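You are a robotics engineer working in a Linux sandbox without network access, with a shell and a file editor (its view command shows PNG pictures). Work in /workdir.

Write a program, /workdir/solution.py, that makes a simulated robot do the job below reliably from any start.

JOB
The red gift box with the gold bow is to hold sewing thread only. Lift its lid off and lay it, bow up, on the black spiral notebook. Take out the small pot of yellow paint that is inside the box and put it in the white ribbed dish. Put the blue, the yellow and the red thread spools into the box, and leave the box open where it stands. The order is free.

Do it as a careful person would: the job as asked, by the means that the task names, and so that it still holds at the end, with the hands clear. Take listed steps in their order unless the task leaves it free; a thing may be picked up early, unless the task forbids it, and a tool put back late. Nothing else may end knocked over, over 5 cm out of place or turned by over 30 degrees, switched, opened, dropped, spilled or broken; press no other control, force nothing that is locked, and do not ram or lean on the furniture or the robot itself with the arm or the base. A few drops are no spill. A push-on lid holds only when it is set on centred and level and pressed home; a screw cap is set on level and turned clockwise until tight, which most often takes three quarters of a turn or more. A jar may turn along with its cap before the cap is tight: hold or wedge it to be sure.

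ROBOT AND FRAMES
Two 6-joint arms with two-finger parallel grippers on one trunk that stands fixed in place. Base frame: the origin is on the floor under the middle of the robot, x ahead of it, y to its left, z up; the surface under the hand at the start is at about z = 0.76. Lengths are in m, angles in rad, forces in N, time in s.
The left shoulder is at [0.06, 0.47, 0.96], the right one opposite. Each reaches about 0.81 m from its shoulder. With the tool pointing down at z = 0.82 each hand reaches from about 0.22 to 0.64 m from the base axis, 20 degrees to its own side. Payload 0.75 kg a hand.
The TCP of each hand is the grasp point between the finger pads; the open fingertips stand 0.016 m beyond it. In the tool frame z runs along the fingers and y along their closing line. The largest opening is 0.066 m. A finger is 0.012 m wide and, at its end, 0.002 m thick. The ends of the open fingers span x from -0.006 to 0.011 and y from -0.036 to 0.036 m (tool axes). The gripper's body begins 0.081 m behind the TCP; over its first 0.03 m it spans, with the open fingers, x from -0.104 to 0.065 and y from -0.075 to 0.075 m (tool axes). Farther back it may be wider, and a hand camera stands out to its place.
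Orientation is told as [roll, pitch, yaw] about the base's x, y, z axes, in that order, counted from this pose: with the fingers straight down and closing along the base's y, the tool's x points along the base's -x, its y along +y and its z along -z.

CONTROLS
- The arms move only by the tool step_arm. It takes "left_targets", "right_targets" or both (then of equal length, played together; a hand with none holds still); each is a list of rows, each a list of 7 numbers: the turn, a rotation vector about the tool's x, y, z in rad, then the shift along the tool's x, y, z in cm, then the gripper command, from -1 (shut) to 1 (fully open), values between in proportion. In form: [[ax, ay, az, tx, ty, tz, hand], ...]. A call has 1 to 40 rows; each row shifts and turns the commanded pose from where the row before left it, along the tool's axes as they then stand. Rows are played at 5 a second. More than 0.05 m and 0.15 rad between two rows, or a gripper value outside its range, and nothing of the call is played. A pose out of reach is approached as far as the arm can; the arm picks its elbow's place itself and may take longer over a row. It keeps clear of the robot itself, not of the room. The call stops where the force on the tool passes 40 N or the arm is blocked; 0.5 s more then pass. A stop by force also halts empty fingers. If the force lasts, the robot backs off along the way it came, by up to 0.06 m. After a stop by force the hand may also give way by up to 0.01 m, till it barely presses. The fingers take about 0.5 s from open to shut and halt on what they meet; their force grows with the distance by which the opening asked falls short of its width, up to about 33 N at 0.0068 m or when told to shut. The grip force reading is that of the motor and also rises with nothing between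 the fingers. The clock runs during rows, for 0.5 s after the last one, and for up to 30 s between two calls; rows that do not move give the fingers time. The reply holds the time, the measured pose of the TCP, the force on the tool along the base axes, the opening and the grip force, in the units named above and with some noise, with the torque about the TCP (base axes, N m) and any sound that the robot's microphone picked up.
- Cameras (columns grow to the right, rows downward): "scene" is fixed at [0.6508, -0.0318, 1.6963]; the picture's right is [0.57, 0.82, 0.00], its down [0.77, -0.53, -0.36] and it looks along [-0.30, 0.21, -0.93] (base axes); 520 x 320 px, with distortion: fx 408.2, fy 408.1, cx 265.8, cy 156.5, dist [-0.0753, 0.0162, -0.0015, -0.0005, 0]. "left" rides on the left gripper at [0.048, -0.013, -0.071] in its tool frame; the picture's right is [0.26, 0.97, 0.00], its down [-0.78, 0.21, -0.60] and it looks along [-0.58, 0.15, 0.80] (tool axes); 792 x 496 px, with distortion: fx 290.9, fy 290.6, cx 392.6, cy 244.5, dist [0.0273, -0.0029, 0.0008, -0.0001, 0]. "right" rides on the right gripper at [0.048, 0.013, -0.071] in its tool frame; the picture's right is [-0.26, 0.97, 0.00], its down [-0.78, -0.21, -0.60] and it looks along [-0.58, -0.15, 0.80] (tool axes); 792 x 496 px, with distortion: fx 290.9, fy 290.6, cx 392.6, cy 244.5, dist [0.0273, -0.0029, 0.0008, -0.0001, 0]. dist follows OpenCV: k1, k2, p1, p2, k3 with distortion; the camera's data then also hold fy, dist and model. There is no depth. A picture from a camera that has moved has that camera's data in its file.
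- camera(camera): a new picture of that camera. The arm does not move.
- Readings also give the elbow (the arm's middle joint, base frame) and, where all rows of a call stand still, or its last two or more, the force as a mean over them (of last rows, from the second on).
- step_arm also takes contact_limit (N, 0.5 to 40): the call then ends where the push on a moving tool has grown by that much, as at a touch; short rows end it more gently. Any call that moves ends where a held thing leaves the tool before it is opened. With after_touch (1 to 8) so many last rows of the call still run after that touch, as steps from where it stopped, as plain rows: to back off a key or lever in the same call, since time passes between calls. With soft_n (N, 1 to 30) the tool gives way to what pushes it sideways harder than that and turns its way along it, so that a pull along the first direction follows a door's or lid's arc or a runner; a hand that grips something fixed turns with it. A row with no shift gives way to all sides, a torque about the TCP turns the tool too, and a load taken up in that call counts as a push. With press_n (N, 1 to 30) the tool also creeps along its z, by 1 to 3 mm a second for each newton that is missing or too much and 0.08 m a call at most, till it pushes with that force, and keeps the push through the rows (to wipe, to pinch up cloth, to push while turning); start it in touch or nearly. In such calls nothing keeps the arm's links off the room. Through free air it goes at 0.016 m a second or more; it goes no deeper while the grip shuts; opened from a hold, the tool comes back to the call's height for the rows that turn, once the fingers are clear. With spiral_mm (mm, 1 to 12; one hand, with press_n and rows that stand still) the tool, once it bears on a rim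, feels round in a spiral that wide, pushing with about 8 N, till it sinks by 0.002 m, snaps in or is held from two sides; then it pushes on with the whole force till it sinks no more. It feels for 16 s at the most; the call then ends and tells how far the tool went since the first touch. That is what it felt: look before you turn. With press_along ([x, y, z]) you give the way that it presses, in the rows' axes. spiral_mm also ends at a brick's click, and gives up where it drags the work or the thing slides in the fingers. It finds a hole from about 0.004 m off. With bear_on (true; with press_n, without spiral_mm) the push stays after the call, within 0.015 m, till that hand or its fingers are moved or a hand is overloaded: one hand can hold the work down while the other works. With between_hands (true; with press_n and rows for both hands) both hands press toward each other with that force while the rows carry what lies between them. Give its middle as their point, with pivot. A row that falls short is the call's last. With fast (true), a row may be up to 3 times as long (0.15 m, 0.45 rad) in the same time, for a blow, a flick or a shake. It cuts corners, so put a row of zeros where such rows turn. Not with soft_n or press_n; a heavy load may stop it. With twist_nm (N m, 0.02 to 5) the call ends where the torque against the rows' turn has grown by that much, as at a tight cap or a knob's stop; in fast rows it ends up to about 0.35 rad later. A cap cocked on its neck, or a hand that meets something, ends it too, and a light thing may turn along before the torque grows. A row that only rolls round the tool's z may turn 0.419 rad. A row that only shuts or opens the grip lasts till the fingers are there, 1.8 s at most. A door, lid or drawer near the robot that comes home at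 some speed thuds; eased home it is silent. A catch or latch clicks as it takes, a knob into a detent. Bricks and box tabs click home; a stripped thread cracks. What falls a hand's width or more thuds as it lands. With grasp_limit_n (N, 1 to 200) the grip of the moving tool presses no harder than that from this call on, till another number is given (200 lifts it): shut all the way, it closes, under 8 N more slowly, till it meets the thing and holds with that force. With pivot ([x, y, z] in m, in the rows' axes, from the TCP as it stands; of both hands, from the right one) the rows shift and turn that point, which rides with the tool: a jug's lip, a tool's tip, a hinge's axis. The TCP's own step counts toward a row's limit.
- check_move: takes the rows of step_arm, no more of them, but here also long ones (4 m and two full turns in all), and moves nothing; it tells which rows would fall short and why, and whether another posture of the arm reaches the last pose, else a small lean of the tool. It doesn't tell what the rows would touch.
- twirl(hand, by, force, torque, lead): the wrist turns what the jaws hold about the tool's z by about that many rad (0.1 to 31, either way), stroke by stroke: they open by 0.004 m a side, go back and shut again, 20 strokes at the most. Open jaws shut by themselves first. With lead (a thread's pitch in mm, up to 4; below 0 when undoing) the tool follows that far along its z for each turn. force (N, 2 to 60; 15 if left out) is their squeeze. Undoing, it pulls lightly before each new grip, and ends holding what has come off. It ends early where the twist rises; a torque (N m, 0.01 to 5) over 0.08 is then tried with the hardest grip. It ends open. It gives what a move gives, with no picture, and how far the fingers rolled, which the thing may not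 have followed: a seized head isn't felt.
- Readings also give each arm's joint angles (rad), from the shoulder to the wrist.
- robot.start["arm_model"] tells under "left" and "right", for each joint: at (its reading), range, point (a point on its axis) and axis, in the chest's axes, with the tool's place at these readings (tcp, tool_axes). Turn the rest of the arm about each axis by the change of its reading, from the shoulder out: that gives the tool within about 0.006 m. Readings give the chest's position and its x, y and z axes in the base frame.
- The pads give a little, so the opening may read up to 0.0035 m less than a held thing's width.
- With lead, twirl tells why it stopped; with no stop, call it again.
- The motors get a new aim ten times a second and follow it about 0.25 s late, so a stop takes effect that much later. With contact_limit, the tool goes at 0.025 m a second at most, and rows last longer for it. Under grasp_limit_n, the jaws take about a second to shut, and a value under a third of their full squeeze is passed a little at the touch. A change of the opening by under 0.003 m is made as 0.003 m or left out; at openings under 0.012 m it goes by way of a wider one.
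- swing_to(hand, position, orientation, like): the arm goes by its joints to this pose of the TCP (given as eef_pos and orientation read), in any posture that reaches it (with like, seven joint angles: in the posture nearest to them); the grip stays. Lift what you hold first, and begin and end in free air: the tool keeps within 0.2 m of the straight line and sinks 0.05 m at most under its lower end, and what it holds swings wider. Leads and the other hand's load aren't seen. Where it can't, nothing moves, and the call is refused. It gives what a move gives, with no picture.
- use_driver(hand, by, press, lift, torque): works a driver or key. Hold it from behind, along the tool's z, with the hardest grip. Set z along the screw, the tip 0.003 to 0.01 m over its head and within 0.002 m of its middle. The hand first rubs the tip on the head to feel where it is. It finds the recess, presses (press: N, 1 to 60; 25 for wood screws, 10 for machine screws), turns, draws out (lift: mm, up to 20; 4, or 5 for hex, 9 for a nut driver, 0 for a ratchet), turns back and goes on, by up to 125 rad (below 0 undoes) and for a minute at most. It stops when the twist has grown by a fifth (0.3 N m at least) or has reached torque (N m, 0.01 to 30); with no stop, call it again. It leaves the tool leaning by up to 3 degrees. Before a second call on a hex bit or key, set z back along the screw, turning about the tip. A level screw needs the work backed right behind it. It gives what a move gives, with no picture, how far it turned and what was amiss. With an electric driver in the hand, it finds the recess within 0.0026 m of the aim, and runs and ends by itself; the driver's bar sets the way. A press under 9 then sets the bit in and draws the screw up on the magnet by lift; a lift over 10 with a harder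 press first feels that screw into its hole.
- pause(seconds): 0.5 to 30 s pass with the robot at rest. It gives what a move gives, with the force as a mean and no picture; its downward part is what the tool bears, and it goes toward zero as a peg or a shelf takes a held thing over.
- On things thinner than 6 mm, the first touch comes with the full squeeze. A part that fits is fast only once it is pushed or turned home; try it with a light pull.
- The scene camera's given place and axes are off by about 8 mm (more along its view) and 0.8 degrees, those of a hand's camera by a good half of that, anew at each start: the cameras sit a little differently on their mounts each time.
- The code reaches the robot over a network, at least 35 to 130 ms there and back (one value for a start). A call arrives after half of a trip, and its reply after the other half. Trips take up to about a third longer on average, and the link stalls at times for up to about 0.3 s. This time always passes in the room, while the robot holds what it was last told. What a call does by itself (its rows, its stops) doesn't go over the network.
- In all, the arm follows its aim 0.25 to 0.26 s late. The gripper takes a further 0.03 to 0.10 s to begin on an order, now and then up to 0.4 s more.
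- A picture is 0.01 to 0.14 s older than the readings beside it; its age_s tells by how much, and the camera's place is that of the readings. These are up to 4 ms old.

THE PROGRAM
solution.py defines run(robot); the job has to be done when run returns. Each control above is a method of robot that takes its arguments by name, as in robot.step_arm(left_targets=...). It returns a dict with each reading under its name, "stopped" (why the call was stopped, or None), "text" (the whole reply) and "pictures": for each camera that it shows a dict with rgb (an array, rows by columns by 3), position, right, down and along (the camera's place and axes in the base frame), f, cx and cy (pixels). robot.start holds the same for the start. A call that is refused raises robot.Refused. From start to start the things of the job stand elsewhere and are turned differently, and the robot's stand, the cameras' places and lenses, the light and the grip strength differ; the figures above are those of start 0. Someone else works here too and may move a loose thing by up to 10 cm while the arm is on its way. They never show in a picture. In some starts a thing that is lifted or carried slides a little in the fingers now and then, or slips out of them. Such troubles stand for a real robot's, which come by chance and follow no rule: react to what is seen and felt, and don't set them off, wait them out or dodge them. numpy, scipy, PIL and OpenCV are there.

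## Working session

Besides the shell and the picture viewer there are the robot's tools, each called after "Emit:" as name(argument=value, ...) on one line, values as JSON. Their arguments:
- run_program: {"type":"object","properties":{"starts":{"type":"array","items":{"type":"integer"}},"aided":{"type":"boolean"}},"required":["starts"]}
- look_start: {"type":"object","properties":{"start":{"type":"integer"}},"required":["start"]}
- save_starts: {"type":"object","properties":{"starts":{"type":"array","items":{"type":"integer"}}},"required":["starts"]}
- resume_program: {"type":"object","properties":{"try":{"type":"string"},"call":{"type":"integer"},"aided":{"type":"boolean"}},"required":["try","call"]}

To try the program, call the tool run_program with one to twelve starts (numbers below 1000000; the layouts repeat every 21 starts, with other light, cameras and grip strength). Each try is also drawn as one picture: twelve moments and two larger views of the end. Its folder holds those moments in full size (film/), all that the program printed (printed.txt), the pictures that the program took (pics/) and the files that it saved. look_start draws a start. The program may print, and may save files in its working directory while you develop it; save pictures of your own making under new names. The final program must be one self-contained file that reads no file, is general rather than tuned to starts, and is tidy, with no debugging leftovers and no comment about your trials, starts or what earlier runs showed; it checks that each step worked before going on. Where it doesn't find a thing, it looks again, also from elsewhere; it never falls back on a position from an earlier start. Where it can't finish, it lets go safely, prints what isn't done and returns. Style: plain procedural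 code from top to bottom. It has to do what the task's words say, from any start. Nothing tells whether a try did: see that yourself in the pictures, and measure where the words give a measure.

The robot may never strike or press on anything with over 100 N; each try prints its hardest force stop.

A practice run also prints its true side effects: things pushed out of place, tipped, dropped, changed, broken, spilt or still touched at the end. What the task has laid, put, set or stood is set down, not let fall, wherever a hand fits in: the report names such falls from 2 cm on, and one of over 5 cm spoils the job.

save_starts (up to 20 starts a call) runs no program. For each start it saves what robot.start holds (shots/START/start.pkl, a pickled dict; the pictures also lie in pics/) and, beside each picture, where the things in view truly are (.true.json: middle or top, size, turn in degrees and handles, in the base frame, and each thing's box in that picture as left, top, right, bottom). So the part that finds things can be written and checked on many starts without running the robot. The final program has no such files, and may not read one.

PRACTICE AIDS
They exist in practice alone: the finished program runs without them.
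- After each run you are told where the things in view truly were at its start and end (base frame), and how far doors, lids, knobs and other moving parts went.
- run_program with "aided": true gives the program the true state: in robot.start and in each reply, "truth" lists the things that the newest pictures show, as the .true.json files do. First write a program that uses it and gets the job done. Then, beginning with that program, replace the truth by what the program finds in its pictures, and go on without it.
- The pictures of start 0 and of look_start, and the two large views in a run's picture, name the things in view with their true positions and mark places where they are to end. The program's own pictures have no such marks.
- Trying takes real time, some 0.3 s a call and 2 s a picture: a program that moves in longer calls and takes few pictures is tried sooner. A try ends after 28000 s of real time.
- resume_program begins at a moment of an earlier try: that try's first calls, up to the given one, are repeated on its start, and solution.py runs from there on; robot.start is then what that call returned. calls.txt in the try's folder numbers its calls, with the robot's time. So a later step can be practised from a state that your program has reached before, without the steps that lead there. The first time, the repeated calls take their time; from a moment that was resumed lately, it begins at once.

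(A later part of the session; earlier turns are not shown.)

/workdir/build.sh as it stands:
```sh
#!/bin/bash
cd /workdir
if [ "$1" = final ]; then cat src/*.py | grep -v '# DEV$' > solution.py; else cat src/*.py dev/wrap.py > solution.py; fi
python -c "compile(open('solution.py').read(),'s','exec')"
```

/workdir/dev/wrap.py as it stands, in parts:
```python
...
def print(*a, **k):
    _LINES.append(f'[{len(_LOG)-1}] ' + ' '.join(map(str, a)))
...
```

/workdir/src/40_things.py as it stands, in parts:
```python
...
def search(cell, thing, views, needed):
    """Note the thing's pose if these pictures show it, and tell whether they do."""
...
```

View /workdir/runs/027_start415313/film.png

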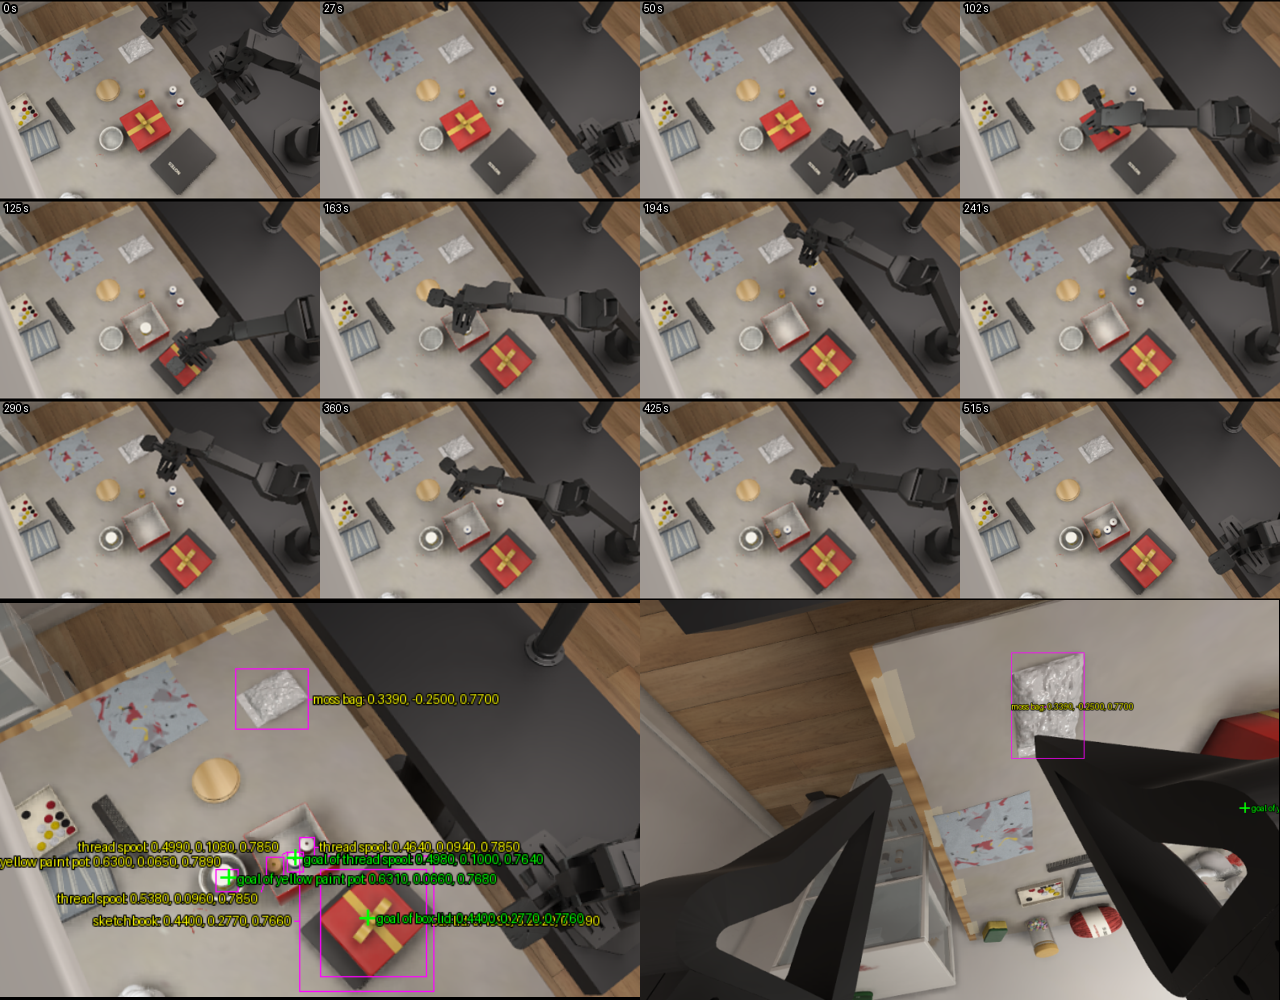

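Emit:
run_program(starts=[677420,853777,716273,895804,698886,461232,674386,681510,526107,594955,663368], aided=false)

```text
start 677420: the program ran to its end; ended at 647 s after 413 calls; force stops 0; side effects: none; picture: runs/028_start677420/film.png
truly, at the start (base frame, m): box lid middle [0.5, 0.1, 0.857], turned -90.0 degrees; sketchbook middle [0.364, 0.314, 0.766], turned -10.0 degrees; bead dish top [0.55, -0.04, 0.768], turned -90.0 degrees; thread spool middle [0.456, -0.065, 0.781], turned -104.0 degrees; thread spool middle [0.427, -0.12, 0.781], turned 80.0 degrees; thread spool middle [0.387, -0.059, 0.781], turned 44.0 degrees; spare gift box middle [0.5, 0.1, 0.808], turned -90.0 degrees; moss bag middle [0.339, -0.25, 0.77]; bead dish middle [0.55, -0.04, 0.783], turned -90.0 degrees; display base middle [0.55, -0.135, 0.766], turned -90.0 degrees
truly, at the end (base frame, m): box lid middle [0.368, 0.321, 0.799], turned -11.0 degrees; sketchbook middle [0.364, 0.314, 0.766], turned -10.0 degrees; yellow paint pot middle [0.551, -0.038, 0.789], turned -167.0 degrees; bead dish top [0.55, -0.04, 0.768], turned -90.0 degrees; thread spool middle [0.497, 0.126, 0.785], turned -140.0 degrees; spare box top [0.5, 0.1, 0.764], turned -90.0 degrees; thread spool middle [0.501, 0.093, 0.785], turned 59.0 degrees; thread spool middle [0.541, 0.098, 0.785], turned 92.0 degrees; moss bag middle [0.339, -0.25, 0.77]; silicone finger cap middle [0.548, 0.408, 0.767], turned 161.0 degrees; paint rag middle [0.608, -0.367, 0.761], its own corners [[0.498, -0.274, 0.761], [0.513, -0.471, 0.761], [0.711, -0.457, 0.761], [0.696, -0.26, 0.761]], 100% lying open; silicone finger cap middle [0.6, 0.423, 0.767], turned -137.0 degrees
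truly, parts that move: doll head turns from 0 (shut) to 90 (open) degrees: 0 at the start, 0 to 0 on the way, 0 at the end; glue gun trigger turns from 0 (shut) to 17 (open) degrees: -0 at the start, -0 to -0 on the way, -0 at the end; glue gun switch slides from 0 (shut) to 8 (open) mm: 8 at the start, 8 to 8 on the way, 8 at the end; glue gun stand turns from 70 (shut) to 0 (open) degrees: 0 at the start, 0 to 0 on the way, 0 at the end; doll right arm turns from 0 (shut) to 60 (open) degrees: -0 at the start, -0 to -0 on the way, -0 at the end; loaded glue stick slides from 0 (shut) to 110 (open) mm: 0 at the start, 0 to 0 on the way, 0 at the end

start 853777: the program ran to its end; ended at 624 s after 406 calls; force stops 0; side effects: none; picture: runs/028_start853777/film.png
truly, at the start (base frame, m): box lid middle [0.55, 0.15, 0.857], turned -90.0 degrees; sketchbook middle [0.421, 0.377, 0.766], turned -113.0 degrees; bead dish top [0.6, 0.01, 0.768], turned -90.0 degrees; thread spool middle [0.45, -0.084, 0.781], turned 9.0 degrees; thread spool middle [0.504, -0.118, 0.781], turned 70.0 degrees; thread spool middle [0.321, -0.045, 0.781], turned -13.0 degrees; moss bag middle [0.389, -0.2, 0.77]; spare gift box middle [0.55, 0.15, 0.808], turned -90.0 degrees; bead dish middle [0.6, 0.01, 0.783], turned -90.0 degrees; display base middle [0.6, -0.085, 0.766], turned -90.0 degrees
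truly, at the end (base frame, m): box lid middle [0.416, 0.374, 0.799], turned 66.0 degrees; sketchbook middle [0.421, 0.377, 0.766], turned -113.0 degrees; yellow paint pot middle [0.6, 0.01, 0.789], turned -106.0 degrees; bead dish top [0.6, 0.01, 0.768], turned -90.0 degrees; thread spool middle [0.527, 0.15, 0.785], turned 117.0 degrees; spare box top [0.554, 0.149, 0.764], turned -91.0 degrees; thread spool middle [0.578, 0.155, 0.785], turned 145.0 degrees; thread spool middle [0.545, 0.117, 0.785], turned -40.0 degrees; moss bag middle [0.389, -0.2, 0.77]; silicone finger cap middle [0.598, 0.458, 0.767], turned 161.0 degrees
truly, parts that move: glue gun trigger turns from 0 (shut) to 17 (open) degrees: -0 at the start, -0 to -0 on the way, -0 at the end; doll head turns from 0 (shut) to 90 (open) degrees: 0 at the start, 0 to 0 on the way, 0 at the end; doll right arm turns from 0 (shut) to 60 (open) degrees: -0 at the start, -0 to -0 on the way, -0 at the end; loaded glue stick slides from 0 (shut) to 110 (open) mm: 0 at the start, 0 to 0 on the way, 0 at the end

start 716273: the program ran to its end; ended at 611 s after 405 calls; force stops 0; side effects: none; picture: runs/028_start716273/film.png
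truly, at the start (base frame, m): box lid middle [0.5, 0.1, 0.857], turned -90.0 degrees; sketchbook middle [0.365, 0.274, 0.766], turned 90.0 degrees; bead dish top [0.55, -0.04, 0.768], turned -90.0 degrees; thread spool middle [0.424, -0.069, 0.781], turned 79.0 degrees; thread spool middle [0.328, -0.124, 0.781], turned 29.0 degrees; thread spool middle [0.294, 0.044, 0.781], turned 129.0 degrees; spare gift box middle [0.5, 0.1, 0.808], turned -90.0 degrees; moss bag middle [0.339, -0.25, 0.77]; bead dish middle [0.55, -0.04, 0.783], turned -90.0 degrees; display base middle [0.55, -0.135, 0.766], turned -90.0 degrees; silicone finger cap middle [0.548, 0.407, 0.767], turned 161.0 degrees; silicone finger cap middle [0.6, 0.423, 0.767], turned -137.0 degrees
truly, at the end (base frame, m): box lid middle [0.365, 0.272, 0.799], turned 0.0 degrees; sketchbook middle [0.365, 0.274, 0.766], turned 90.0 degrees; yellow paint pot middle [0.55, -0.039, 0.789], turned -124.0 degrees; bead dish top [0.55, -0.04, 0.768], turned -90.0 degrees; thread spool middle [0.497, 0.109, 0.785], turned 24.0 degrees; spare box top [0.499, 0.1, 0.764], turned -90.0 degrees; thread spool middle [0.532, 0.105, 0.785], turned 73.0 degrees; thread spool middle [0.497, 0.072, 0.785], turned 98.0 degrees; moss bag middle [0.339, -0.25, 0.77]; silicone finger cap middle [0.548, 0.407, 0.767], turned 161.0 degrees; silicone finger cap middle [0.6, 0.423, 0.767], turned -137.0 degrees; paint rag middle [0.608, -0.367, 0.761], its own corners [[0.498, -0.274, 0.761], [0.513, -0.471, 0.761], [0.711, -0.457, 0.761], [0.696, -0.26, 0.761]], 100% lying open
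truly, parts that move: doll head turns from 0 (shut) to 90 (open) degrees: 0 at the start, 0 to 0 on the way, 0 at the end; glue gun trigger turns from 0 (shut) to 17 (open) degrees: -0 at the start, -0 to -0 on the way, -0 at the end; glue gun switch slides from 0 (shut) to 8 (open) mm: 8 at the start, 8 to 8 on the way, 8 at the end; loaded glue stick slides from 0 (shut) to 110 (open) mm: 0 at the start, 0 to 0 on the way, 0 at the end

start 895804: the program ran to its end; ended at 607 s after 399 calls; force stops 0; side effects: none; picture: runs/028_start895804/film.png
truly, at the start (base frame, m): box lid middle [0.5, 0.15, 0.857], turned -90.0 degrees; sketchbook middle [0.5, 0.34, 0.766], turned -90.0 degrees; bead dish top [0.55, 0.01, 0.768], turned -90.0 degrees; thread spool middle [0.326, 0.048, 0.781], turned -7.0 degrees; thread spool middle [0.34, -0.093, 0.781], turned 137.0 degrees; thread spool middle [0.449, -0.064, 0.781], turned 179.0 degrees; moss bag middle [0.339, -0.2, 0.77]; spare gift box middle [0.5, 0.15, 0.808], turned -90.0 degrees; display base middle [0.55, -0.085, 0.766], turned -90.0 degrees; bead dish middle [0.55, 0.01, 0.783], turned -90.0 degrees
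truly, at the end (base frame, m): box lid middle [0.502, 0.339, 0.799], turned -1.0 degrees; sketchbook middle [0.5, 0.34, 0.766], turned -90.0 degrees; yellow paint pot middle [0.552, 0.011, 0.789], turned -141.0 degrees; bead dish top [0.55, 0.01, 0.768], turned -90.0 degrees; thread spool middle [0.524, 0.154, 0.785], turned 47.0 degrees; spare box top [0.501, 0.15, 0.764], turned -90.0 degrees; thread spool middle [0.511, 0.11, 0.785], turned 113.0 degrees; thread spool middle [0.477, 0.149, 0.785], turned -112.0 degrees; moss bag middle [0.339, -0.2, 0.77]; silicone finger cap middle [0.548, 0.458, 0.767], turned 161.0 degrees; spare gift box middle [0.501, 0.15, 0.808], turned -90.0 degrees; silicone finger cap middle [0.6, 0.473, 0.767], turned -137.0 degrees; paint rag middle [0.608, -0.317, 0.761], its own corners [[0.498, -0.224, 0.761], [0.513, -0.421, 0.761], [0.711, -0.407, 0.761], [0.696, -0.21, 0.761]], 100% lying open
truly, parts that move: doll head turns from 0 (shut) to 90 (open) degrees: 0 at the start, 0 to 0 on the way, 0 at the end; glue gun trigger turns from 0 (shut) to 17 (open) degrees: -0 at the start, -0 to -0 on the way, -0 at the end; glue gun stand turns from 70 (shut) to 0 (open) degrees: 0 at the start, 0 to 0 on the way, 0 at the end; loaded glue stick slides from 0 (shut) to 110 (open) mm: 0 at the start, 0 to 0 on the way, 0 at the end; doll right arm turns from 0 (shut) to 60 (open) degrees: -0 at the start, -0 to -0 on the way, -0 at the end
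Trouble: the left arm stopped: stopped in row 4 (left hand): the held thing left the tool; the commanded pose is now the measured one.

start 698886: the program ran to its end; ended at 523 s after 325 calls; force stops 0; side effects: none; picture: runs/028_start698886/film.png
truly, at the start (base frame, m): box lid middle [0.5, 0.15, 0.857], turned -90.0 degrees; sketchbook middle [0.435, 0.326, 0.766], turned -96.0 degrees; bead dish top [0.55, 0.01, 0.768], turned -90.0 degrees; thread spool middle [0.349, -0.001, 0.781], turned 18.0 degrees; thread spool middle [0.408, -0.003, 0.781], turned 84.0 degrees; thread spool middle [0.394, 0.078, 0.781], turned 20.0 degrees; moss bag middle [0.339, -0.2, 0.77]; display base middle [0.55, -0.085, 0.766], turned -90.0 degrees; bead dish middle [0.55, 0.01, 0.783], turned -90.0 degrees; spare gift box middle [0.5, 0.15, 0.808], turned -90.0 degrees; paint rag middle [0.608, -0.317, 0.761], its own corners [[0.498, -0.224, 0.761], [0.513, -0.421, 0.761], [0.711, -0.407, 0.761], [0.696, -0.21, 0.761]], 100% lying open
truly, at the end (base frame, m): box lid middle [0.438, 0.325, 0.799], turned -6.0 degrees; sketchbook middle [0.435, 0.326, 0.766], turned -96.0 degrees; yellow paint pot middle [0.549, 0.01, 0.789], turned -170.0 degrees; bead dish top [0.55, 0.01, 0.768], turned -90.0 degrees; thread spool middle [0.526, 0.15, 0.785], turned 51.0 degrees; spare box top [0.501, 0.149, 0.764], turned -92.0 degrees; thread spool middle [0.501, 0.116, 0.785], turned 47.0 degrees; thread spool middle [0.509, 0.18, 0.785], turned -82.0 degrees; moss bag middle [0.339, -0.2, 0.77]; silicone finger cap middle [0.548, 0.458, 0.767], turned 161.0 degrees; spare gift box middle [0.501, 0.149, 0.808], turned -92.0 degrees; silicone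 finger cap middle [0.6, 0.473, 0.767], turned -137.0 degrees
truly, parts that move: doll head turns from 0 (shut) to 90 (open) degrees: 0 at the start, 0 to 0 on the way, 0 at the end; glue gun trigger turns from 0 (shut) to 17 (open) degrees: -0 at the start, -0 to -0 on the way, -0 at the end

start 461232: the program ran to its end; ended at 636 s after 408 calls; force stops 0; side effects: none; picture: runs/028_start461232/film.png
truly, at the start (base frame, m): box lid middle [0.5, 0.1, 0.857], turned -90.0 degrees; sketchbook middle [0.375, 0.326, 0.766], turned 106.0 degrees; bead dish top [0.55, -0.04, 0.768], turned -90.0 degrees; thread spool middle [0.405, -0.158, 0.781], turned 149.0 degrees; thread spool middle [0.309, -0.082, 0.781], turned -148.0 degrees; thread spool middle [0.467, -0.109, 0.781], turned 141.0 degrees; spare gift box middle [0.5, 0.1, 0.808], turned -90.0 degrees; moss bag middle [0.339, -0.25, 0.77]; bead dish middle [0.55, -0.04, 0.783], turned -90.0 degrees; display base middle [0.55, -0.135, 0.766], turned -90.0 degrees
truly, at the end (base frame, m): box lid middle [0.374, 0.334, 0.799], turned 14.0 degrees; sketchbook middle [0.375, 0.326, 0.766], turned 106.0 degrees; yellow paint pot middle [0.548, -0.04, 0.789], turned -120.0 degrees; bead dish top [0.55, -0.04, 0.768], turned -90.0 degrees; thread spool middle [0.501, 0.124, 0.785], turned 116.0 degrees; spare box top [0.501, 0.099, 0.764], turned -92.0 degrees; thread spool middle [0.542, 0.103, 0.785], turned -85.0 degrees; thread spool middle [0.468, 0.092, 0.785], turned -166.0 degrees; moss bag middle [0.339, -0.25, 0.77]; silicone finger cap middle [0.548, 0.408, 0.767], turned 161.0 degrees; silicone finger cap middle [0.6, 0.423, 0.767], turned -137.0 degrees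; paint rag middle [0.608, -0.367, 0.761], its own corners [[0.498, -0.274, 0.761], [0.513, -0.471, 0.761], [0.711, -0.457, 0.761], [0.696, -0.26, 0.761]], 100% lying open
truly, parts that move: doll head turns from 0 (shut) to 90 (open) degrees: 0 at the start, 0 to 0 on the way, 0 at the end; glue gun trigger turns from 0 (shut) to 17 (open) degrees: -0 at the start, -0 to -0 on the way, -0 at the end; glue gun switch slides from 0 (shut) to 8 (open) mm: 8 at the start, 8 to 8 on the way, 8 at the end; glue gun stand turns from 70 (shut) to 0 (open) degrees: 0 at the start, 0 to 0 on the way, 0 at the end; doll right arm turns from 0 (shut) to 60 (open) degrees: -0 at the start, -0 to -0 on the way, -0 at the end; doll left arm turns from 0 (shut) to 60 (open) degrees: -0 at the start, -0 to -0 on the way, -0 at the end; loaded glue stick slides from 0 (shut) to 110 (open) mm: 0 at the start, 0 to 0 on the way, 0 at the end

start 674386: the program ran to its end; ended at 650 s after 409 calls; force stops 0; side effects: none; picture: runs/028_start674386/film.png
truly, at the start (base frame, m): box lid middle [0.5, 0.1, 0.857], turned -90.0 degrees; sketchbook middle [0.453, 0.265, 0.766], turned -95.0 degrees; bead dish top [0.55, -0.04, 0.768], turned -90.0 degrees; thread spool middle [0.349, -0.136, 0.781], turned -161.0 degrees; thread spool middle [0.485, -0.226, 0.781], turned -137.0 degrees; thread spool middle [0.301, 0.089, 0.781], turned 179.0 degrees; moss bag middle [0.339, -0.25, 0.77]; spare gift box middle [0.5, 0.1, 0.808], turned -90.0 degrees; display base middle [0.55, -0.135, 0.766], turned -90.0 degrees; bead dish middle [0.55, -0.04, 0.783], turned -90.0 degrees; silicone finger cap middle [0.548, 0.408, 0.767], turned 161.0 degrees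; silicone finger cap middle [0.6, 0.423, 0.767], turned -137.0 degrees
truly, at the end (base frame, m): box lid middle [0.455, 0.261, 0.799], turned -7.0 degrees; sketchbook middle [0.453, 0.265, 0.766], turned -95.0 degrees; yellow paint pot middle [0.55, -0.04, 0.789], turned -120.0 degrees; bead dish top [0.55, -0.04, 0.768], turned -90.0 degrees; thread spool middle [0.502, 0.124, 0.785], turned 158.0 degrees; spare box top [0.5, 0.099, 0.764], turned -90.0 degrees; thread spool middle [0.469, 0.091, 0.785], turned -68.0 degrees; thread spool middle [0.532, 0.107, 0.785], turned -127.0 degrees; moss bag middle [0.339, -0.25, 0.77]; silicone finger cap middle [0.548, 0.408, 0.767], turned 161.0 degrees; silicone finger cap middle [0.6, 0.423, 0.767], turned -137.0 degrees; paint rag middle [0.608, -0.367, 0.761], its own corners [[0.498, -0.274, 0.761], [0.513, -0.471, 0.761], [0.711, -0.457, 0.761], [0.696, -0.26, 0.761]], 100% lying open
truly, parts that move: doll head turns from 0 (shut) to 90 (open) degrees: 0 at the start, 0 to 0 on the way, 0 at the end; glue gun trigger turns from 0 (shut) to 17 (open) degrees: -0 at the start, -0 to -0 on the way, -0 at the end; glue gun switch slides from 0 (shut) to 8 (open) mm: 8 at the start, 8 to 8 on the way, 8 at the end; glue gun stand turns from 70 (shut) to 0 (open) degrees: 0 at the start, 0 to 0 on the way, 0 at the end; doll right arm turns from 0 (shut) to 60 (open) degrees: -0 at the start, -0 to -0 on the way, -0 at the end

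start 681510: the program ran to its end; ended at 651 s after 404 calls; force stops 0; side effects: none; picture: runs/028_start681510/film.png
truly, at the start (base frame, m): box lid middle [0.5, 0.1, 0.857], turned -90.0 degrees; sketchbook middle [0.5, 0.29, 0.766], turned -90.0 degrees; bead dish top [0.55, -0.04, 0.768], turned -90.0 degrees; thread spool middle [0.467, -0.019, 0.781], turned 23.0 degrees; thread spool middle [0.344, -0.072, 0.781], turned -114.0 degrees; thread spool middle [0.359, -0.134, 0.781], turned -16.0 degrees; moss bag middle [0.339, -0.25, 0.77]; spare gift box middle [0.5, 0.1, 0.808], turned -90.0 degrees; bead dish middle [0.55, -0.04, 0.783], turned -90.0 degrees; display base middle [0.55, -0.135, 0.766], turned -90.0 degrees
truly, at the end (base frame, m): box lid middle [0.502, 0.289, 0.799], turned 0.0 degrees; sketchbook middle [0.5, 0.29, 0.766], turned -90.0 degrees; yellow paint pot middle [0.552, -0.041, 0.789], turned -125.0 degrees; bead dish top [0.55, -0.04, 0.768], turned -90.0 degrees; thread spool middle [0.504, 0.1, 0.785], turned -15.0 degrees; spare box top [0.499, 0.101, 0.764], turned -90.0 degrees; thread spool middle [0.539, 0.1, 0.785], turned -48.0 degrees; thread spool middle [0.468, 0.1, 0.785], turned 20.0 degrees; moss bag middle [0.339, -0.25, 0.77]; silicone finger cap middle [0.548, 0.407, 0.767], turned 161.0 degrees; silicone finger cap middle [0.6, 0.423, 0.767], turned -137.0 degrees; paint rag middle [0.608, -0.367, 0.761], its own corners [[0.498, -0.274, 0.761], [0.513, -0.471, 0.761], [0.711, -0.457, 0.761], [0.696, -0.26, 0.761]], 100% lying open
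truly, parts that move: doll head turns from 0 (shut) to 90 (open) degrees: 0 at the start, 0 to 0 on the way, 0 at the end; glue gun trigger turns from 0 (shut) to 17 (open) degrees: -0 at the start, -0 to -0 on the way, -0 at the end; glue gun switch slides from 0 (shut) to 8 (open) mm: 8 at the start, 8 to 8 on the way, 8 at the end; glue gun stand turns from 70 (shut) to 0 (open) degrees: 0 at the start, 0 to 0 on the way, 0 at the end

start 526107: the program ran to its end; ended at 585 s after 365 calls; force stops 0; side effects: none; picture: runs/028_start526107/film.png
truly, at the start (base frame, m): box lid middle [0.5, 0.1, 0.857], turned -90.0 degrees; sketchbook middle [0.384, 0.35, 0.766], turned 153.0 degrees; bead dish top [0.55, -0.04, 0.768], turned -90.0 degrees; thread spool middle [0.325, -0.05, 0.781], turned -141.0 degrees; thread spool middle [0.398, -0.112, 0.781], turned 77.0 degrees; thread spool middle [0.348, 0.027, 0.781], turned 75.0 degrees; moss bag middle [0.339, -0.25, 0.77]; spare gift box middle [0.5, 0.1, 0.808], turned -90.0 degrees; bead dish middle [0.55, -0.04, 0.783], turned -90.0 degrees; display base middle [0.55, -0.135, 0.766], turned -90.0 degrees
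truly, at the end (base frame, m): box lid middle [0.384, 0.354, 0.799], turned -27.0 degrees; sketchbook middle [0.384, 0.35, 0.766], turned 153.0 degrees; yellow paint pot middle [0.55, -0.039, 0.789], turned -131.0 degrees; bead dish top [0.55, -0.04, 0.768], turned -90.0 degrees; thread spool middle [0.517, 0.107, 0.785], turned -81.0 degrees; spare box top [0.501, 0.1, 0.764], turned -90.0 degrees; thread spool middle [0.479, 0.101, 0.785], turned 156.0 degrees; thread spool middle [0.5, 0.066, 0.785], turned 40.0 degrees; moss bag middle [0.339, -0.25, 0.77]; silicone finger cap middle [0.548, 0.407, 0.767], turned 161.0 degrees; silicone finger cap middle [0.6, 0.423, 0.767], turned -137.0 degrees
truly, parts that move: doll head turns from 0 (shut) to 90 (open) degrees: 0 at the start, 0 to 0 on the way, 0 at the end; doll right arm turns from 0 (shut) to 60 (open) degrees: -0 at the start, -0 to -0 on the way, -0 at the end; glue gun trigger turns from 0 (shut) to 17 (open) degrees: -0 at the start, -0 to -0 on the way, -0 at the end; glue gun switch slides from 0 (shut) to 8 (open) mm: 8 at the start, 8 to 8 on the way, 8 at the end; loaded glue stick slides from 0 (shut) to 110 (open) mm: 0 at the start, 0 to 0 on the way, 0 at the end; glue gun stand turns from 70 (shut) to 0 (open) degrees: 0 at the start, 0 to 0 on the way, 0 at the end

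start 594955: the program ran to its end; ended at 600 s after 368 calls; force stops 0; side effects: none; picture: runs/028_start594955/film.png
truly, at the start (base frame, m): box lid middle [0.5, 0.1, 0.857], turned -90.0 degrees; sketchbook middle [0.381, 0.264, 0.766], turned -90.0 degrees; bead dish top [0.55, -0.04, 0.768], turned -90.0 degrees; thread spool middle [0.372, 0.055, 0.781], turned -142.0 degrees; thread spool middle [0.363, -0.151, 0.781], turned 92.0 degrees; thread spool middle [0.342, -0.008, 0.781], turned 91.0 degrees; moss bag middle [0.339, -0.25, 0.77]; spare gift box middle [0.5, 0.1, 0.808], turned -90.0 degrees; bead dish middle [0.55, -0.04, 0.783], turned -90.0 degrees; display base middle [0.55, -0.135, 0.766], turned -90.0 degrees
truly, at the end (base frame, m): box lid middle [0.383, 0.273, 0.799], turned -1.0 degrees; sketchbook middle [0.381, 0.264, 0.766], turned -90.0 degrees; yellow paint pot middle [0.55, -0.04, 0.789], turned -132.0 degrees; bead dish top [0.55, -0.04, 0.768], turned -90.0 degrees; thread spool middle [0.499, 0.108, 0.785], turned 142.0 degrees; spare box top [0.5, 0.1, 0.764], turned -91.0 degrees; thread spool middle [0.533, 0.102, 0.785], turned 167.0 degrees; thread spool middle [0.499, 0.068, 0.785], turned 61.0 degrees; moss bag middle [0.339, -0.25, 0.77]; silicone finger cap middle [0.548, 0.408, 0.767], turned 161.0 degrees; silicone finger cap middle [0.6, 0.423, 0.767], turned -137.0 degrees
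truly, parts that move: doll head turns from 0 (shut) to 90 (open) degrees: 0 at the start, 0 to 0 on the way, 0 at the end; doll right arm turns from 0 (shut) to 60 (open) degrees: -0 at the start, -0 to -0 on the way, -0 at the end; glue gun trigger turns from 0 (shut) to 17 (open) degrees: -0 at the start, -0 to -0 on the way, -0 at the end; glue gun switch slides from 0 (shut) to 8 (open) mm: 8 at the start, 8 to 8 on the way, 8 at the end; glue gun stand turns from 70 (shut) to 0 (open) degrees: 0 at the start, 0 to 0 on the way, 0 at the end

start 663368: the program ran to its end; ended at 609 s after 409 calls; force stops 1, the hardest at 40 N; side effects: none; picture: runs/028_start663368/film.png
truly, at the start (base frame, m): box lid middle [0.5, 0.1, 0.857], turned -90.0 degrees; sketchbook middle [0.417, 0.348, 0.766], turned -175.0 degrees; bead dish top [0.561, -0.024, 0.768], turned -177.0 degrees; thread spool middle [0.427, -0.181, 0.781], turned 119.0 degrees; thread spool middle [0.419, -0.121, 0.781], turned 66.0 degrees; thread spool middle [0.286, 0.084, 0.781], turned -6.0 degrees; spare gift box middle [0.5, 0.1, 0.808], turned -90.0 degrees; moss bag middle [0.339, -0.25, 0.77]; bead dish middle [0.561, -0.024, 0.783], turned -177.0 degrees; silicone finger cap middle [0.548, 0.407, 0.767], turned 161.0 degrees; display base middle [0.55, -0.135, 0.766], turned -90.0 degrees
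truly, at the end (base frame, m): box lid middle [0.417, 0.35, 0.799], turned 5.0 degrees; sketchbook middle [0.417, 0.348, 0.766], turned -175.0 degrees; yellow paint pot middle [0.56, -0.025, 0.789], turned -120.0 degrees; bead dish top [0.561, -0.024, 0.768], turned -177.0 degrees; thread spool middle [0.499, 0.099, 0.785], turned 144.0 degrees; spare box top [0.499, 0.1, 0.764], turned -90.0 degrees; thread spool middle [0.541, 0.101, 0.785], turned 127.0 degrees; thread spool middle [0.501, 0.059, 0.785], turned -35.0 degrees; moss bag middle [0.339, -0.25, 0.77]; silicone finger cap middle [0.548, 0.407, 0.767], turned 161.0 degrees; silicone finger cap middle [0.6, 0.423, 0.767], turned -137.0 degrees; paint rag middle [0.608, -0.367, 0.761], its own corners [[0.498, -0.274, 0.761], [0.513, -0.471, 0.761], [0.711, -0.457, 0.761], [0.696, -0.26, 0.761]], 100% lying open
truly, parts that move: doll head turns from 0 (shut) to 90 (open) degrees: 0 at the start, 0 to 0 on the way, 0 at the end; doll right arm turns from 0 (shut) to 60 (open) degrees: -0 at the start, -0 to -0 on the way, -0 at the end; glue gun trigger turns from 0 (shut) to 17 (open) degrees: -0 at the start, -0 to -0 on the way, -0 at the end; glue gun switch slides from 0 (shut) to 8 (open) mm: 8 at the start, 8 to 8 on the way, 8 at the end; loaded glue stick slides from 0 (shut) to 110 (open) mm: 0 at the start, 0 to 0 on the way, 0 at the end; glue gun stand turns from 70 (shut) to 0 (open) degrees: 0 at the start, 0 to 0 on the way, 0 at the end
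```

```bash
cd /workdir && for r in runs/028_start895804 runs/028_start663368; do echo == $r; ls $r; head -3 $r/calls.txt | cut -c1-200; grep -n -i "stop" $r/calls.txt | cut -c1-300; done
```

```text
== runs/028_start895804
calls.txt
film
film.png
pics
printed.txt
solution.py
1 1.8 s step_arm
2 3.8 s step_arm
3 3.9 s camera
== runs/028_start663368
calls.txt
film
film.png
pics
printed.txt
solution.py
1 2.2 s step_arm
2 4.2 s step_arm
3 4.2 s camera
```

View /workdir/runs/028_start895804/film.png

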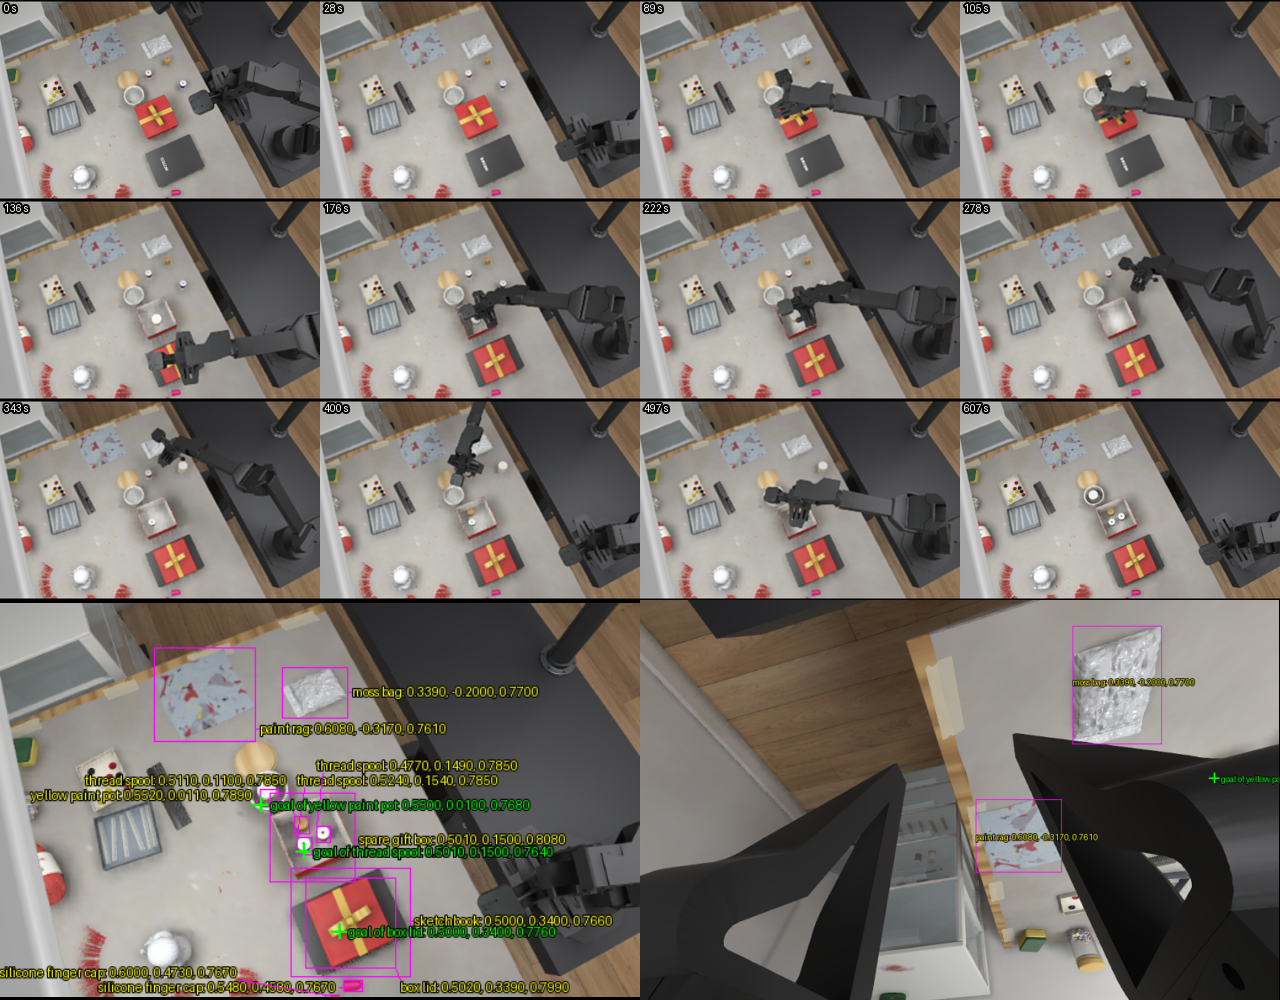

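```bash
cd /workdir && sed -n 76,125p runs/028_start895804/calls.txt | tr '\n' ';'; echo; ls runs/028_start895804/pics | grep png | tr '\n' ' ' | cut -c1-900; echo; for r in 018_start73 022_start122 025_start222; do echo == $r; grep -n "plan pot" -A8 runs/$r/notes.txt | head -10 | cut -c1-140; done
```

```text
76 148.1 s camera;77 151.2 s step_arm;78 151.2 s camera;79 156.6 s step_arm;80 158.6 s step_arm;81 158.7 s camera;82 160.0 s step_arm;83 161.0 s step_arm;84 162.2 s step_arm;85 163.3 s step_arm;86 164.3 s step_arm;87 165.3 s step_arm;88 166.3 s step_arm;89 166.3 s camera;90 167.4 s step_arm;91 168.4 s step_arm;92 169.4 s step_arm;93 170.4 s step_arm;94 171.4 s step_arm;95 172.8 s step_arm;96 174.0 s step_arm;97 175.8 s step_arm;98 177.0 s step_arm;99 178.2 s step_arm;100 179.6 s step_arm;101 181.0 s step_arm;102 182.4 s step_arm;103 187.6 s step_arm;104 187.7 s camera;105 190.9 s step_arm;106 191.0 s camera;107 194.1 s step_arm;108 194.1 s camera;109 199.6 s step_arm;110 201.3 s step_arm;111 201.4 s camera;112 202.7 s step_arm;113 203.7 s step_arm;114 204.9 s step_arm;115 206.1 s step_arm;116 207.1 s step_arm;117 208.1 s step_arm;118 209.1 s step_arm;119 209.1 s camera;120 210.2 s step_arm;121 211.4 s step_arm;122 212.4 s step_arm;123 213.4 s step_arm;124 214.8 s step_arm;125 216.0 s step_arm;
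000_left.png 000_right.png 000_scene.png 003_right.png 006_right.png 008_right.png 011_right.png 013_right.png 016_right.png 018_right.png 022_left.png 025_left.png 027_left.png 030_left.png 032_left.png 035_left.png 037_left.png 040_left.png 050_left.png 062_left.png 066_left.png 082_left.png 085_left.png 087_left.png 090_left.png 092_left.png 094_left.png 098_left.png 107_left.png 124_left.png 126_left.png 128_left.png 132_left.png 140_left.png 151_left.png 158_left.png 160_left.png 176_left.png 178_left.png 180_left.png 184_left.png 192_left.png 203_left.png 210_left.png 225_left.png 227_left.png 229_left.png 233_left.png 240_left.png 252_left.png 258_left.png 273_left.png 275_left.png 277_left.png 282_right.png 290_right.png 302_right.png 304_right.png 319_left.png 321_left.png 323_left.png 327_left.png 335_left.png 345_left.png 352_left.png 366_left.png 369_left.png 371_left.png 375

== 018_start73
19:[78]  . plan pot left spare 0.004 tilt 3 hold 0.0050
20-[81]  . glance pot [0.1 0.  0. ] sure 0.69
21-[89]  . glance pot [-0.2 -0.3 -0.4] sure 0.67
22-[93]  . at grasp [-0.1  0.4  0.4] [-0.1 -0.1  0.1]
23-[94]  . width 0.038
24-[99]  . load pot [-3.5  0.   7.6] [  0.  -18.3  -0. ] sure 0.20 -> 0.74 w 0.0384
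25-[105]  . load pot [ 2.1 -0.  -1. ] [-0.   4.6  0. ] sure 0.52 -> 0.49 w 0.0384
26-[112]  . at place [ 1.3 -0.4  3.2] [-0.3 -0.1  0.1] False
27-[123]  . search pot 1 3 [0.278  0.0512 0.7808] tilt 0 sure 0.85
28:[123]  . plan pot right home 0.004 tilt 27 hold 0.0160
== 022_start122
19:[74]  . plan pot left spare 0.004 tilt 3 hold 0.0050
20-[77]  . glance pot [ 0.1  0.2 -0. ] sure 0.69
21-[85]  . glance pot [-0.1  0.3 -0. ] sure 0.74
22-[89]  . at grasp [-2.4  2.  -5.2] [0.2 0.4 0.1]
23-[90]  . width 0.0405
24-[95]  . load pot [ 0.   1.5 11.9] [ 0.  -2.3 -0. ] sure 0.19 -> 0.75 w 0.0385
25-[101]  . load pot [-1.4 -0.   0.9] [ 0.  -2.3  0. ] sure 0.53 -> 0.55 w 0.0385
26-[108]  . at place [ 0.1 -0.4 -0.1] [-0.1  0.1  0.2] False
27-[119]  . search pot 1 3 [ 0.294  -0.0456  0.783 ] tilt 0 sure 0.78
28:[119]  . plan pot left home 0.0005 tilt 42 hold 0.0125
== 025_start222
20:[76]  . plan pot left spare 0.004 tilt 3 hold 0.0050
21-[79]  . glance pot [-0.1  0.1 -0. ] sure 0.73
22-[87]  . glance pot [ 0.2 -0.5 -0. ] sure 0.70
23-[91]  . at grasp [-3.9  2.7 -4.1] [0.8 1.  0. ]
24-[92]  . width 0.0386
25-[97]  . load pot [-1.  -0.  -0.2] [-0.  -2.3 -0. ] sure 0.79 -> 0.81 w 0.0386
26-[103]  . load pot [-1.  0. 11.] [ 0.  0. -0.] sure 0.15 -> 0.57 w 0.0381
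27-[103]  . goal pot [-211.   27.    0.] room 22.5 reach 0.551 heading -60
28-[110]  . at place [ 0.4 -0.5  0.7] [-0.1 -0.1 -0.2] False
--
```

```bash
cd /workdir && python - <<'E'
from PIL import Image
fs=['107_left','126_left','140_left','151_left']
ims=[Image.open(f'runs/028_start895804/pics/{f}.png') for f in fs]
W=Image.new('RGB',(792*2,496*2))
for k,i in enumerate(ims): W.paste(i,((k%2)*792,(k//2)*496))
W.resize((1268,794)).save('view/slip.png')
E
python - <<'E'
import glob,re,os,collections
os.chdir('/workdir')
rows=[]
for d in sorted(glob.glob('runs/0[12]*')):
    f=d+'/notes.txt'
    if not os.path.exists(f) or int(d[5:8])<17: continue
    L=open(f).read().split('\n')
    for k,l in enumerate(L):
        m=re.search(r'plan pot (\w+) (\w+) \S+ tilt (\S+) hold (\S+)',l)
        if m:
            blk=[]
            for x in L[k+1:k+12]:
                if ' plan ' in x: break
                blk.append(x)
            t=' '.join(blk)
            g=re.search(r'at grasp \[(.*?)\]',t); w=re.search(r'width (\S+)',t); ld=re.findall(r'load pot \[(.*?)\] \[(.*?)\] sure (\S+) -> (\S+) w (\S+)',t)
            first=not any('plan pot' in x for x in L[:k])
            if g and w and ld and first: rows.append((d[5:],m[3],m[4],' '.join(g[1].split()),w[1],[(float(a.split()[2]),float(b.split()[1]),ww) for a,b,s0,s1,ww in ld[:2]]))
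for r in rows: print(*r)
E
```

```text
018_start70 3 0.0050 -0.4 -1.2 -0. 0.0375 [(-1.1, -2.3, '0.0375'), (-1.0, -0.0, '0.0375')]
018_start71 3 0.0050 -0.5 1.6 0.1 0.0376 [(-0.1, -2.3, '0.0376'), (0.9, -2.3, '0.0376')]
018_start72 3 0.0050 -1.4 0.5 -2.8 0.0373 [(2.0, 0.0, '0.0373'), (2.0, -0.0, '0.0373')]
018_start73 3 0.0050 -0.1 0.4 0.4 0.038 [(7.6, -18.3, '0.0384'), (-1.0, 4.6, '0.0384')]
020_start101 3 0.0050 -0.6 0.1 0.3 0.0378 [(-2.0, -0.0, '0.0378'), (-1.0, -0.0, '0.0378')]
020_start104 3 0.0050 1.6 -0.6 2.3 0.0372 [(-1.0, -0.0, '0.0372'), (0.0, 0.0, '0.0372')]
020_start107 9 0.0050 -0.2 0.8 -0.4 0.0389 [(1.0, -0.0, '0.0389'), (0.0, 0.0, '0.0389')]
020_start110 3 0.0050 -1.2 -0.7 0.2 0.0373 [(0.0, -2.3, '0.0373'), (1.0, -0.0, '0.0373')]
022_start122 3 0.0050 -2.4 2. -5.2 0.0405 [(11.9, -2.3, '0.0385'), (0.9, -2.3, '0.0385')]
022_start143 3 0.0050 -2.7 1. -2.1 0.0381 [(-0.0, -0.0, '0.0381'), (0.0, -0.0, '0.0381')]
022_start164 3 0.0050 0.4 0.7 -1.2 0.0382 [(-1.0, 0.0, '0.0382'), (-0.0, -2.3, '0.0382')]
022_start185 3 0.0050 -0.8 0.5 -0.6 0.0377 [(-1.0, -0.0, '0.0377'), (-1.0, -0.0, '0.0377')]
022_start206 3 0.0050 -1. 0. -0.2 0.0382 [(-1.0, -0.0, '0.0382'), (-1.0, -2.3, '0.0382')]
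022_start227 3 0.0050 0.2 0.1 1.1 0.0374 [(1.0, 0.0, '0.0374'), (1.9, -2.3, '0.0374')]
023_start106 9 0.0160 1.6 -0.9 0.7 0.0403 [(-2.0, -2.3, '0.0403'), (0.0, -2.3, '0.0403')]
023_start127 9 0.0050 -1.1 1. 1.3 0.0381 [(-0.0, -0.0, '0.0381'), (0.0, -0.0, '0.0381')]
023_start164 3 0.0050 -0.8 1.3 -1.2 0.039 [(-2.1, -2.3, '0.039'), (-1.1, -2.3, '0.039')]
023_start185 3 0.0050 -1.7 -0.7 -0. 0.0374 [(-1.0, -0.0, '0.0374'), (-1.0, -2.3, '0.0374')]
023_start227 3 0.0050 -2.5 0.8 -0. 0.0374 [(-0.2, -2.3, '0.0374'), (0.0, -0.0, '0.0374')]
023_start248 3 0.0050 -2.5 1.7 -2.4 0.0392 [(0.0, 0.0, '0.0392'), (-1.0, 0.0, '0.0392')]
024_start210 3 0.0050 -1.8 -0.1 -2.4 0.0381 [(0.0, -2.3, '0.0381'), (4.0, -2.3, '0.0374')]
024_start212 6 0.0050 -1.3 0.9 -0.1 0.0389 [(1.0, 0.0, '0.0389'), (1.0, 0.0, '0.0389')]
024_start213 15 0.0160 -1.2 2.3 -2. 0.04 [(-0.1, -2.3, '0.04'), (0.9, -2.3, '0.04')]
024_start214 3 0.0050 -2.4 2. -5.1 0.0395 [(-3.1, -2.3, '0.0395'), (-2.1, -2.3, '0.0395')]
024_start215 3 0.0050 -0.6 1.9 -3.1 0.0386 [(-2.1, -2.3, '0.0386'), (0.9, -2.3, '0.0382')]
024_start216 3 0.0050 -0.8 0.5 -0.1 0.0374 [(1.0, -0.0, '0.0374'), (1.0, 0.0, '0.0374')]
024_start217 3 0.0050 -0.5 1. 1.1 0.0372 [(0.0, -0.0, '0.0372'), (0.0, -0.0, '0.0372')]
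024_start218 3 0.0050 0.9 1. -0.4 0.0379 [(-1.0, -0.0, '0.0379'), (3.0, -2.3, '0.0372')]
024_start219 3 0.0050 -2.4 0.5 -0.4 0.0375 [(1.0, -0.0, '0.0375'), (1.0, 0.0, '0.0375')]
024_start220 3 0.0050 -1.4 -0.7 -0.5 0.0379 [(-1.0, -2.3, '0.0379'), (-0.0, -2.3, '0.0379')]
025_start221 3 0.0050 -3. 2.6 -3.5 0.0386 [(-1.2, -2.3, '0.0386'), (-0.2, -2.3, '0.0386')]
025_start222 3 0.0050 -3.9 2.7 -4.1 0.0386 [(-0.2, -2.3, '0.0386'), (11.0, 0.0, '0.0381')]
025_start223 3 0.0050 0.4 -1.3 1.2 0.0377 [(2.0, 0.0, '0.0377'), (2.1, -2.3, '0.0377')]
025_start224 3 0.0050 -0.9 -0.3 -0.3 0.0377 [(3.0, -2.3, '0.0374'), (-0.0, -2.3, '0.0374')]
025_start225 3 0.0050 -1.2 1.9 -1.1 0.0374 [(1.0, -0.0, '0.0374'), (1.9, -2.3, '0.0374')]
025_start226 3 0.0050 -0.6 0.7 -0.5 0.0377 [(-0.0, -0.0, '0.0377'), (0.0, 0.0, '0.0376')]
025_start228 3 0.0050 -0.9 1.2 -2.4 0.0381 [(-0.1, -2.3, '0.0381'), (-0.0, -2.3, '0.0381')]
025_start229 18 0.0160 0.6 1.8 0.5 0.0394 [(-1.0, -0.0, '0.0397'), (-1.0, 0.0, '0.0394')]
025_start230 3 0.0050 0.2 0.2 -0.7 0.0377 [(-0.0, -0.0, '0.0377'), (0.0, 0.0, '0.0377')]
026_start231 3 0.0050 1.8 0.1 0.8 0.039 [(-2.0, -0.0, '0.039'), (0.0, 0.0, '0.0378')]
026_start233 3 0.0050 -0.6 -1.6 -0.4 0.038 [(1.0, 0.0, '0.038'), (0.0, -0.0, '0.0376')]
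026_start235 3 0.0050 -2.4 0.3 -2.3 0.0378 [(2.8, -4.6, '0.0371')]
026_start237 -0 0.0090 -0.6 -0.1 -0.7 0.038 [(-1.0, -0.0, '0.038')]
026_start239 3 0.0050 -0.6 2.1 0.4 0.0374 [(-0.1, -2.3, '0.0374'), (1.0, -0.0, '0.0374')]
026_start241 3 0.0050 -1.9 2.2 -1.7 0.0384 [(-2.0, 0.0, '0.0384')]
```

View /workdir/view/slip.png

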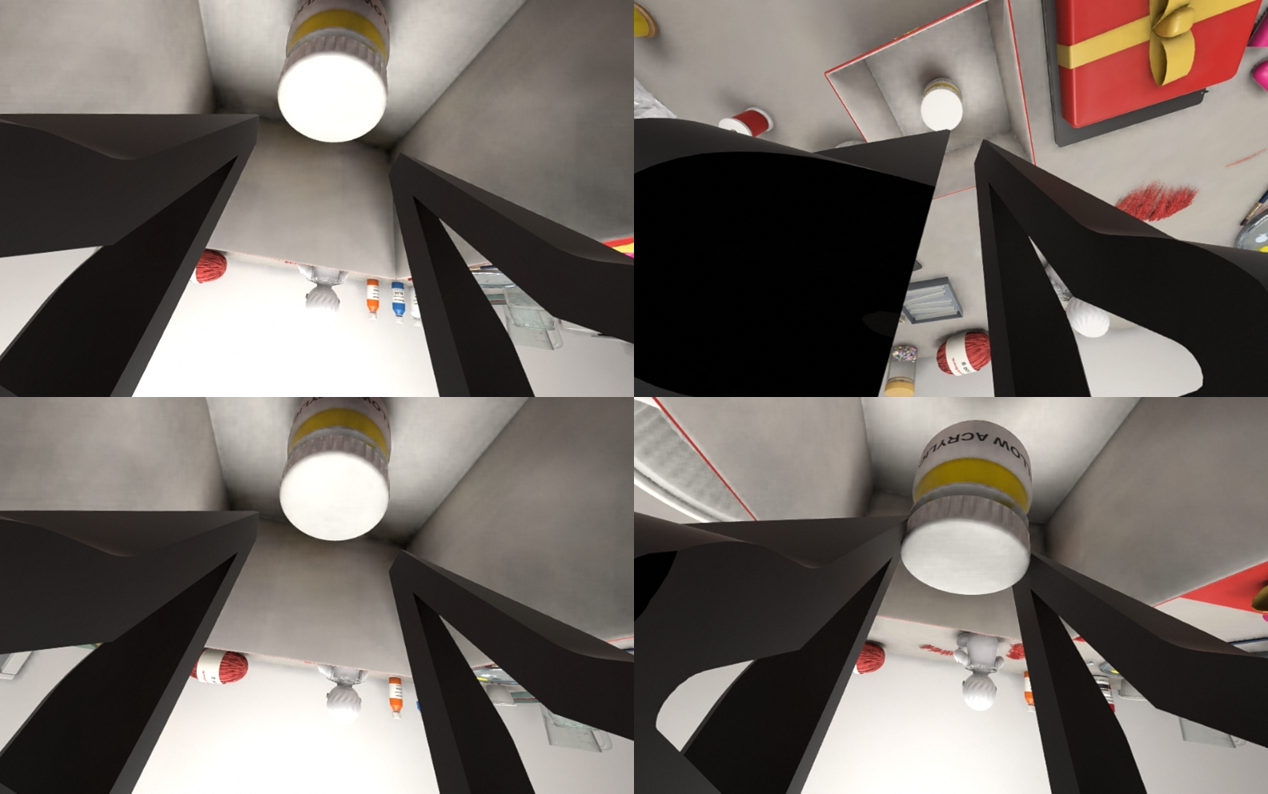

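```bash
cd /workdir && ./build.sh && tail -2 solution.py | cut -c1-100
```

```text
        open('notes.txt', 'w').write('\n'.join(_LINES) + '\n')
        _print('\n'.join(l for l in _LINES if ' . ' not in l)[-500:])
```

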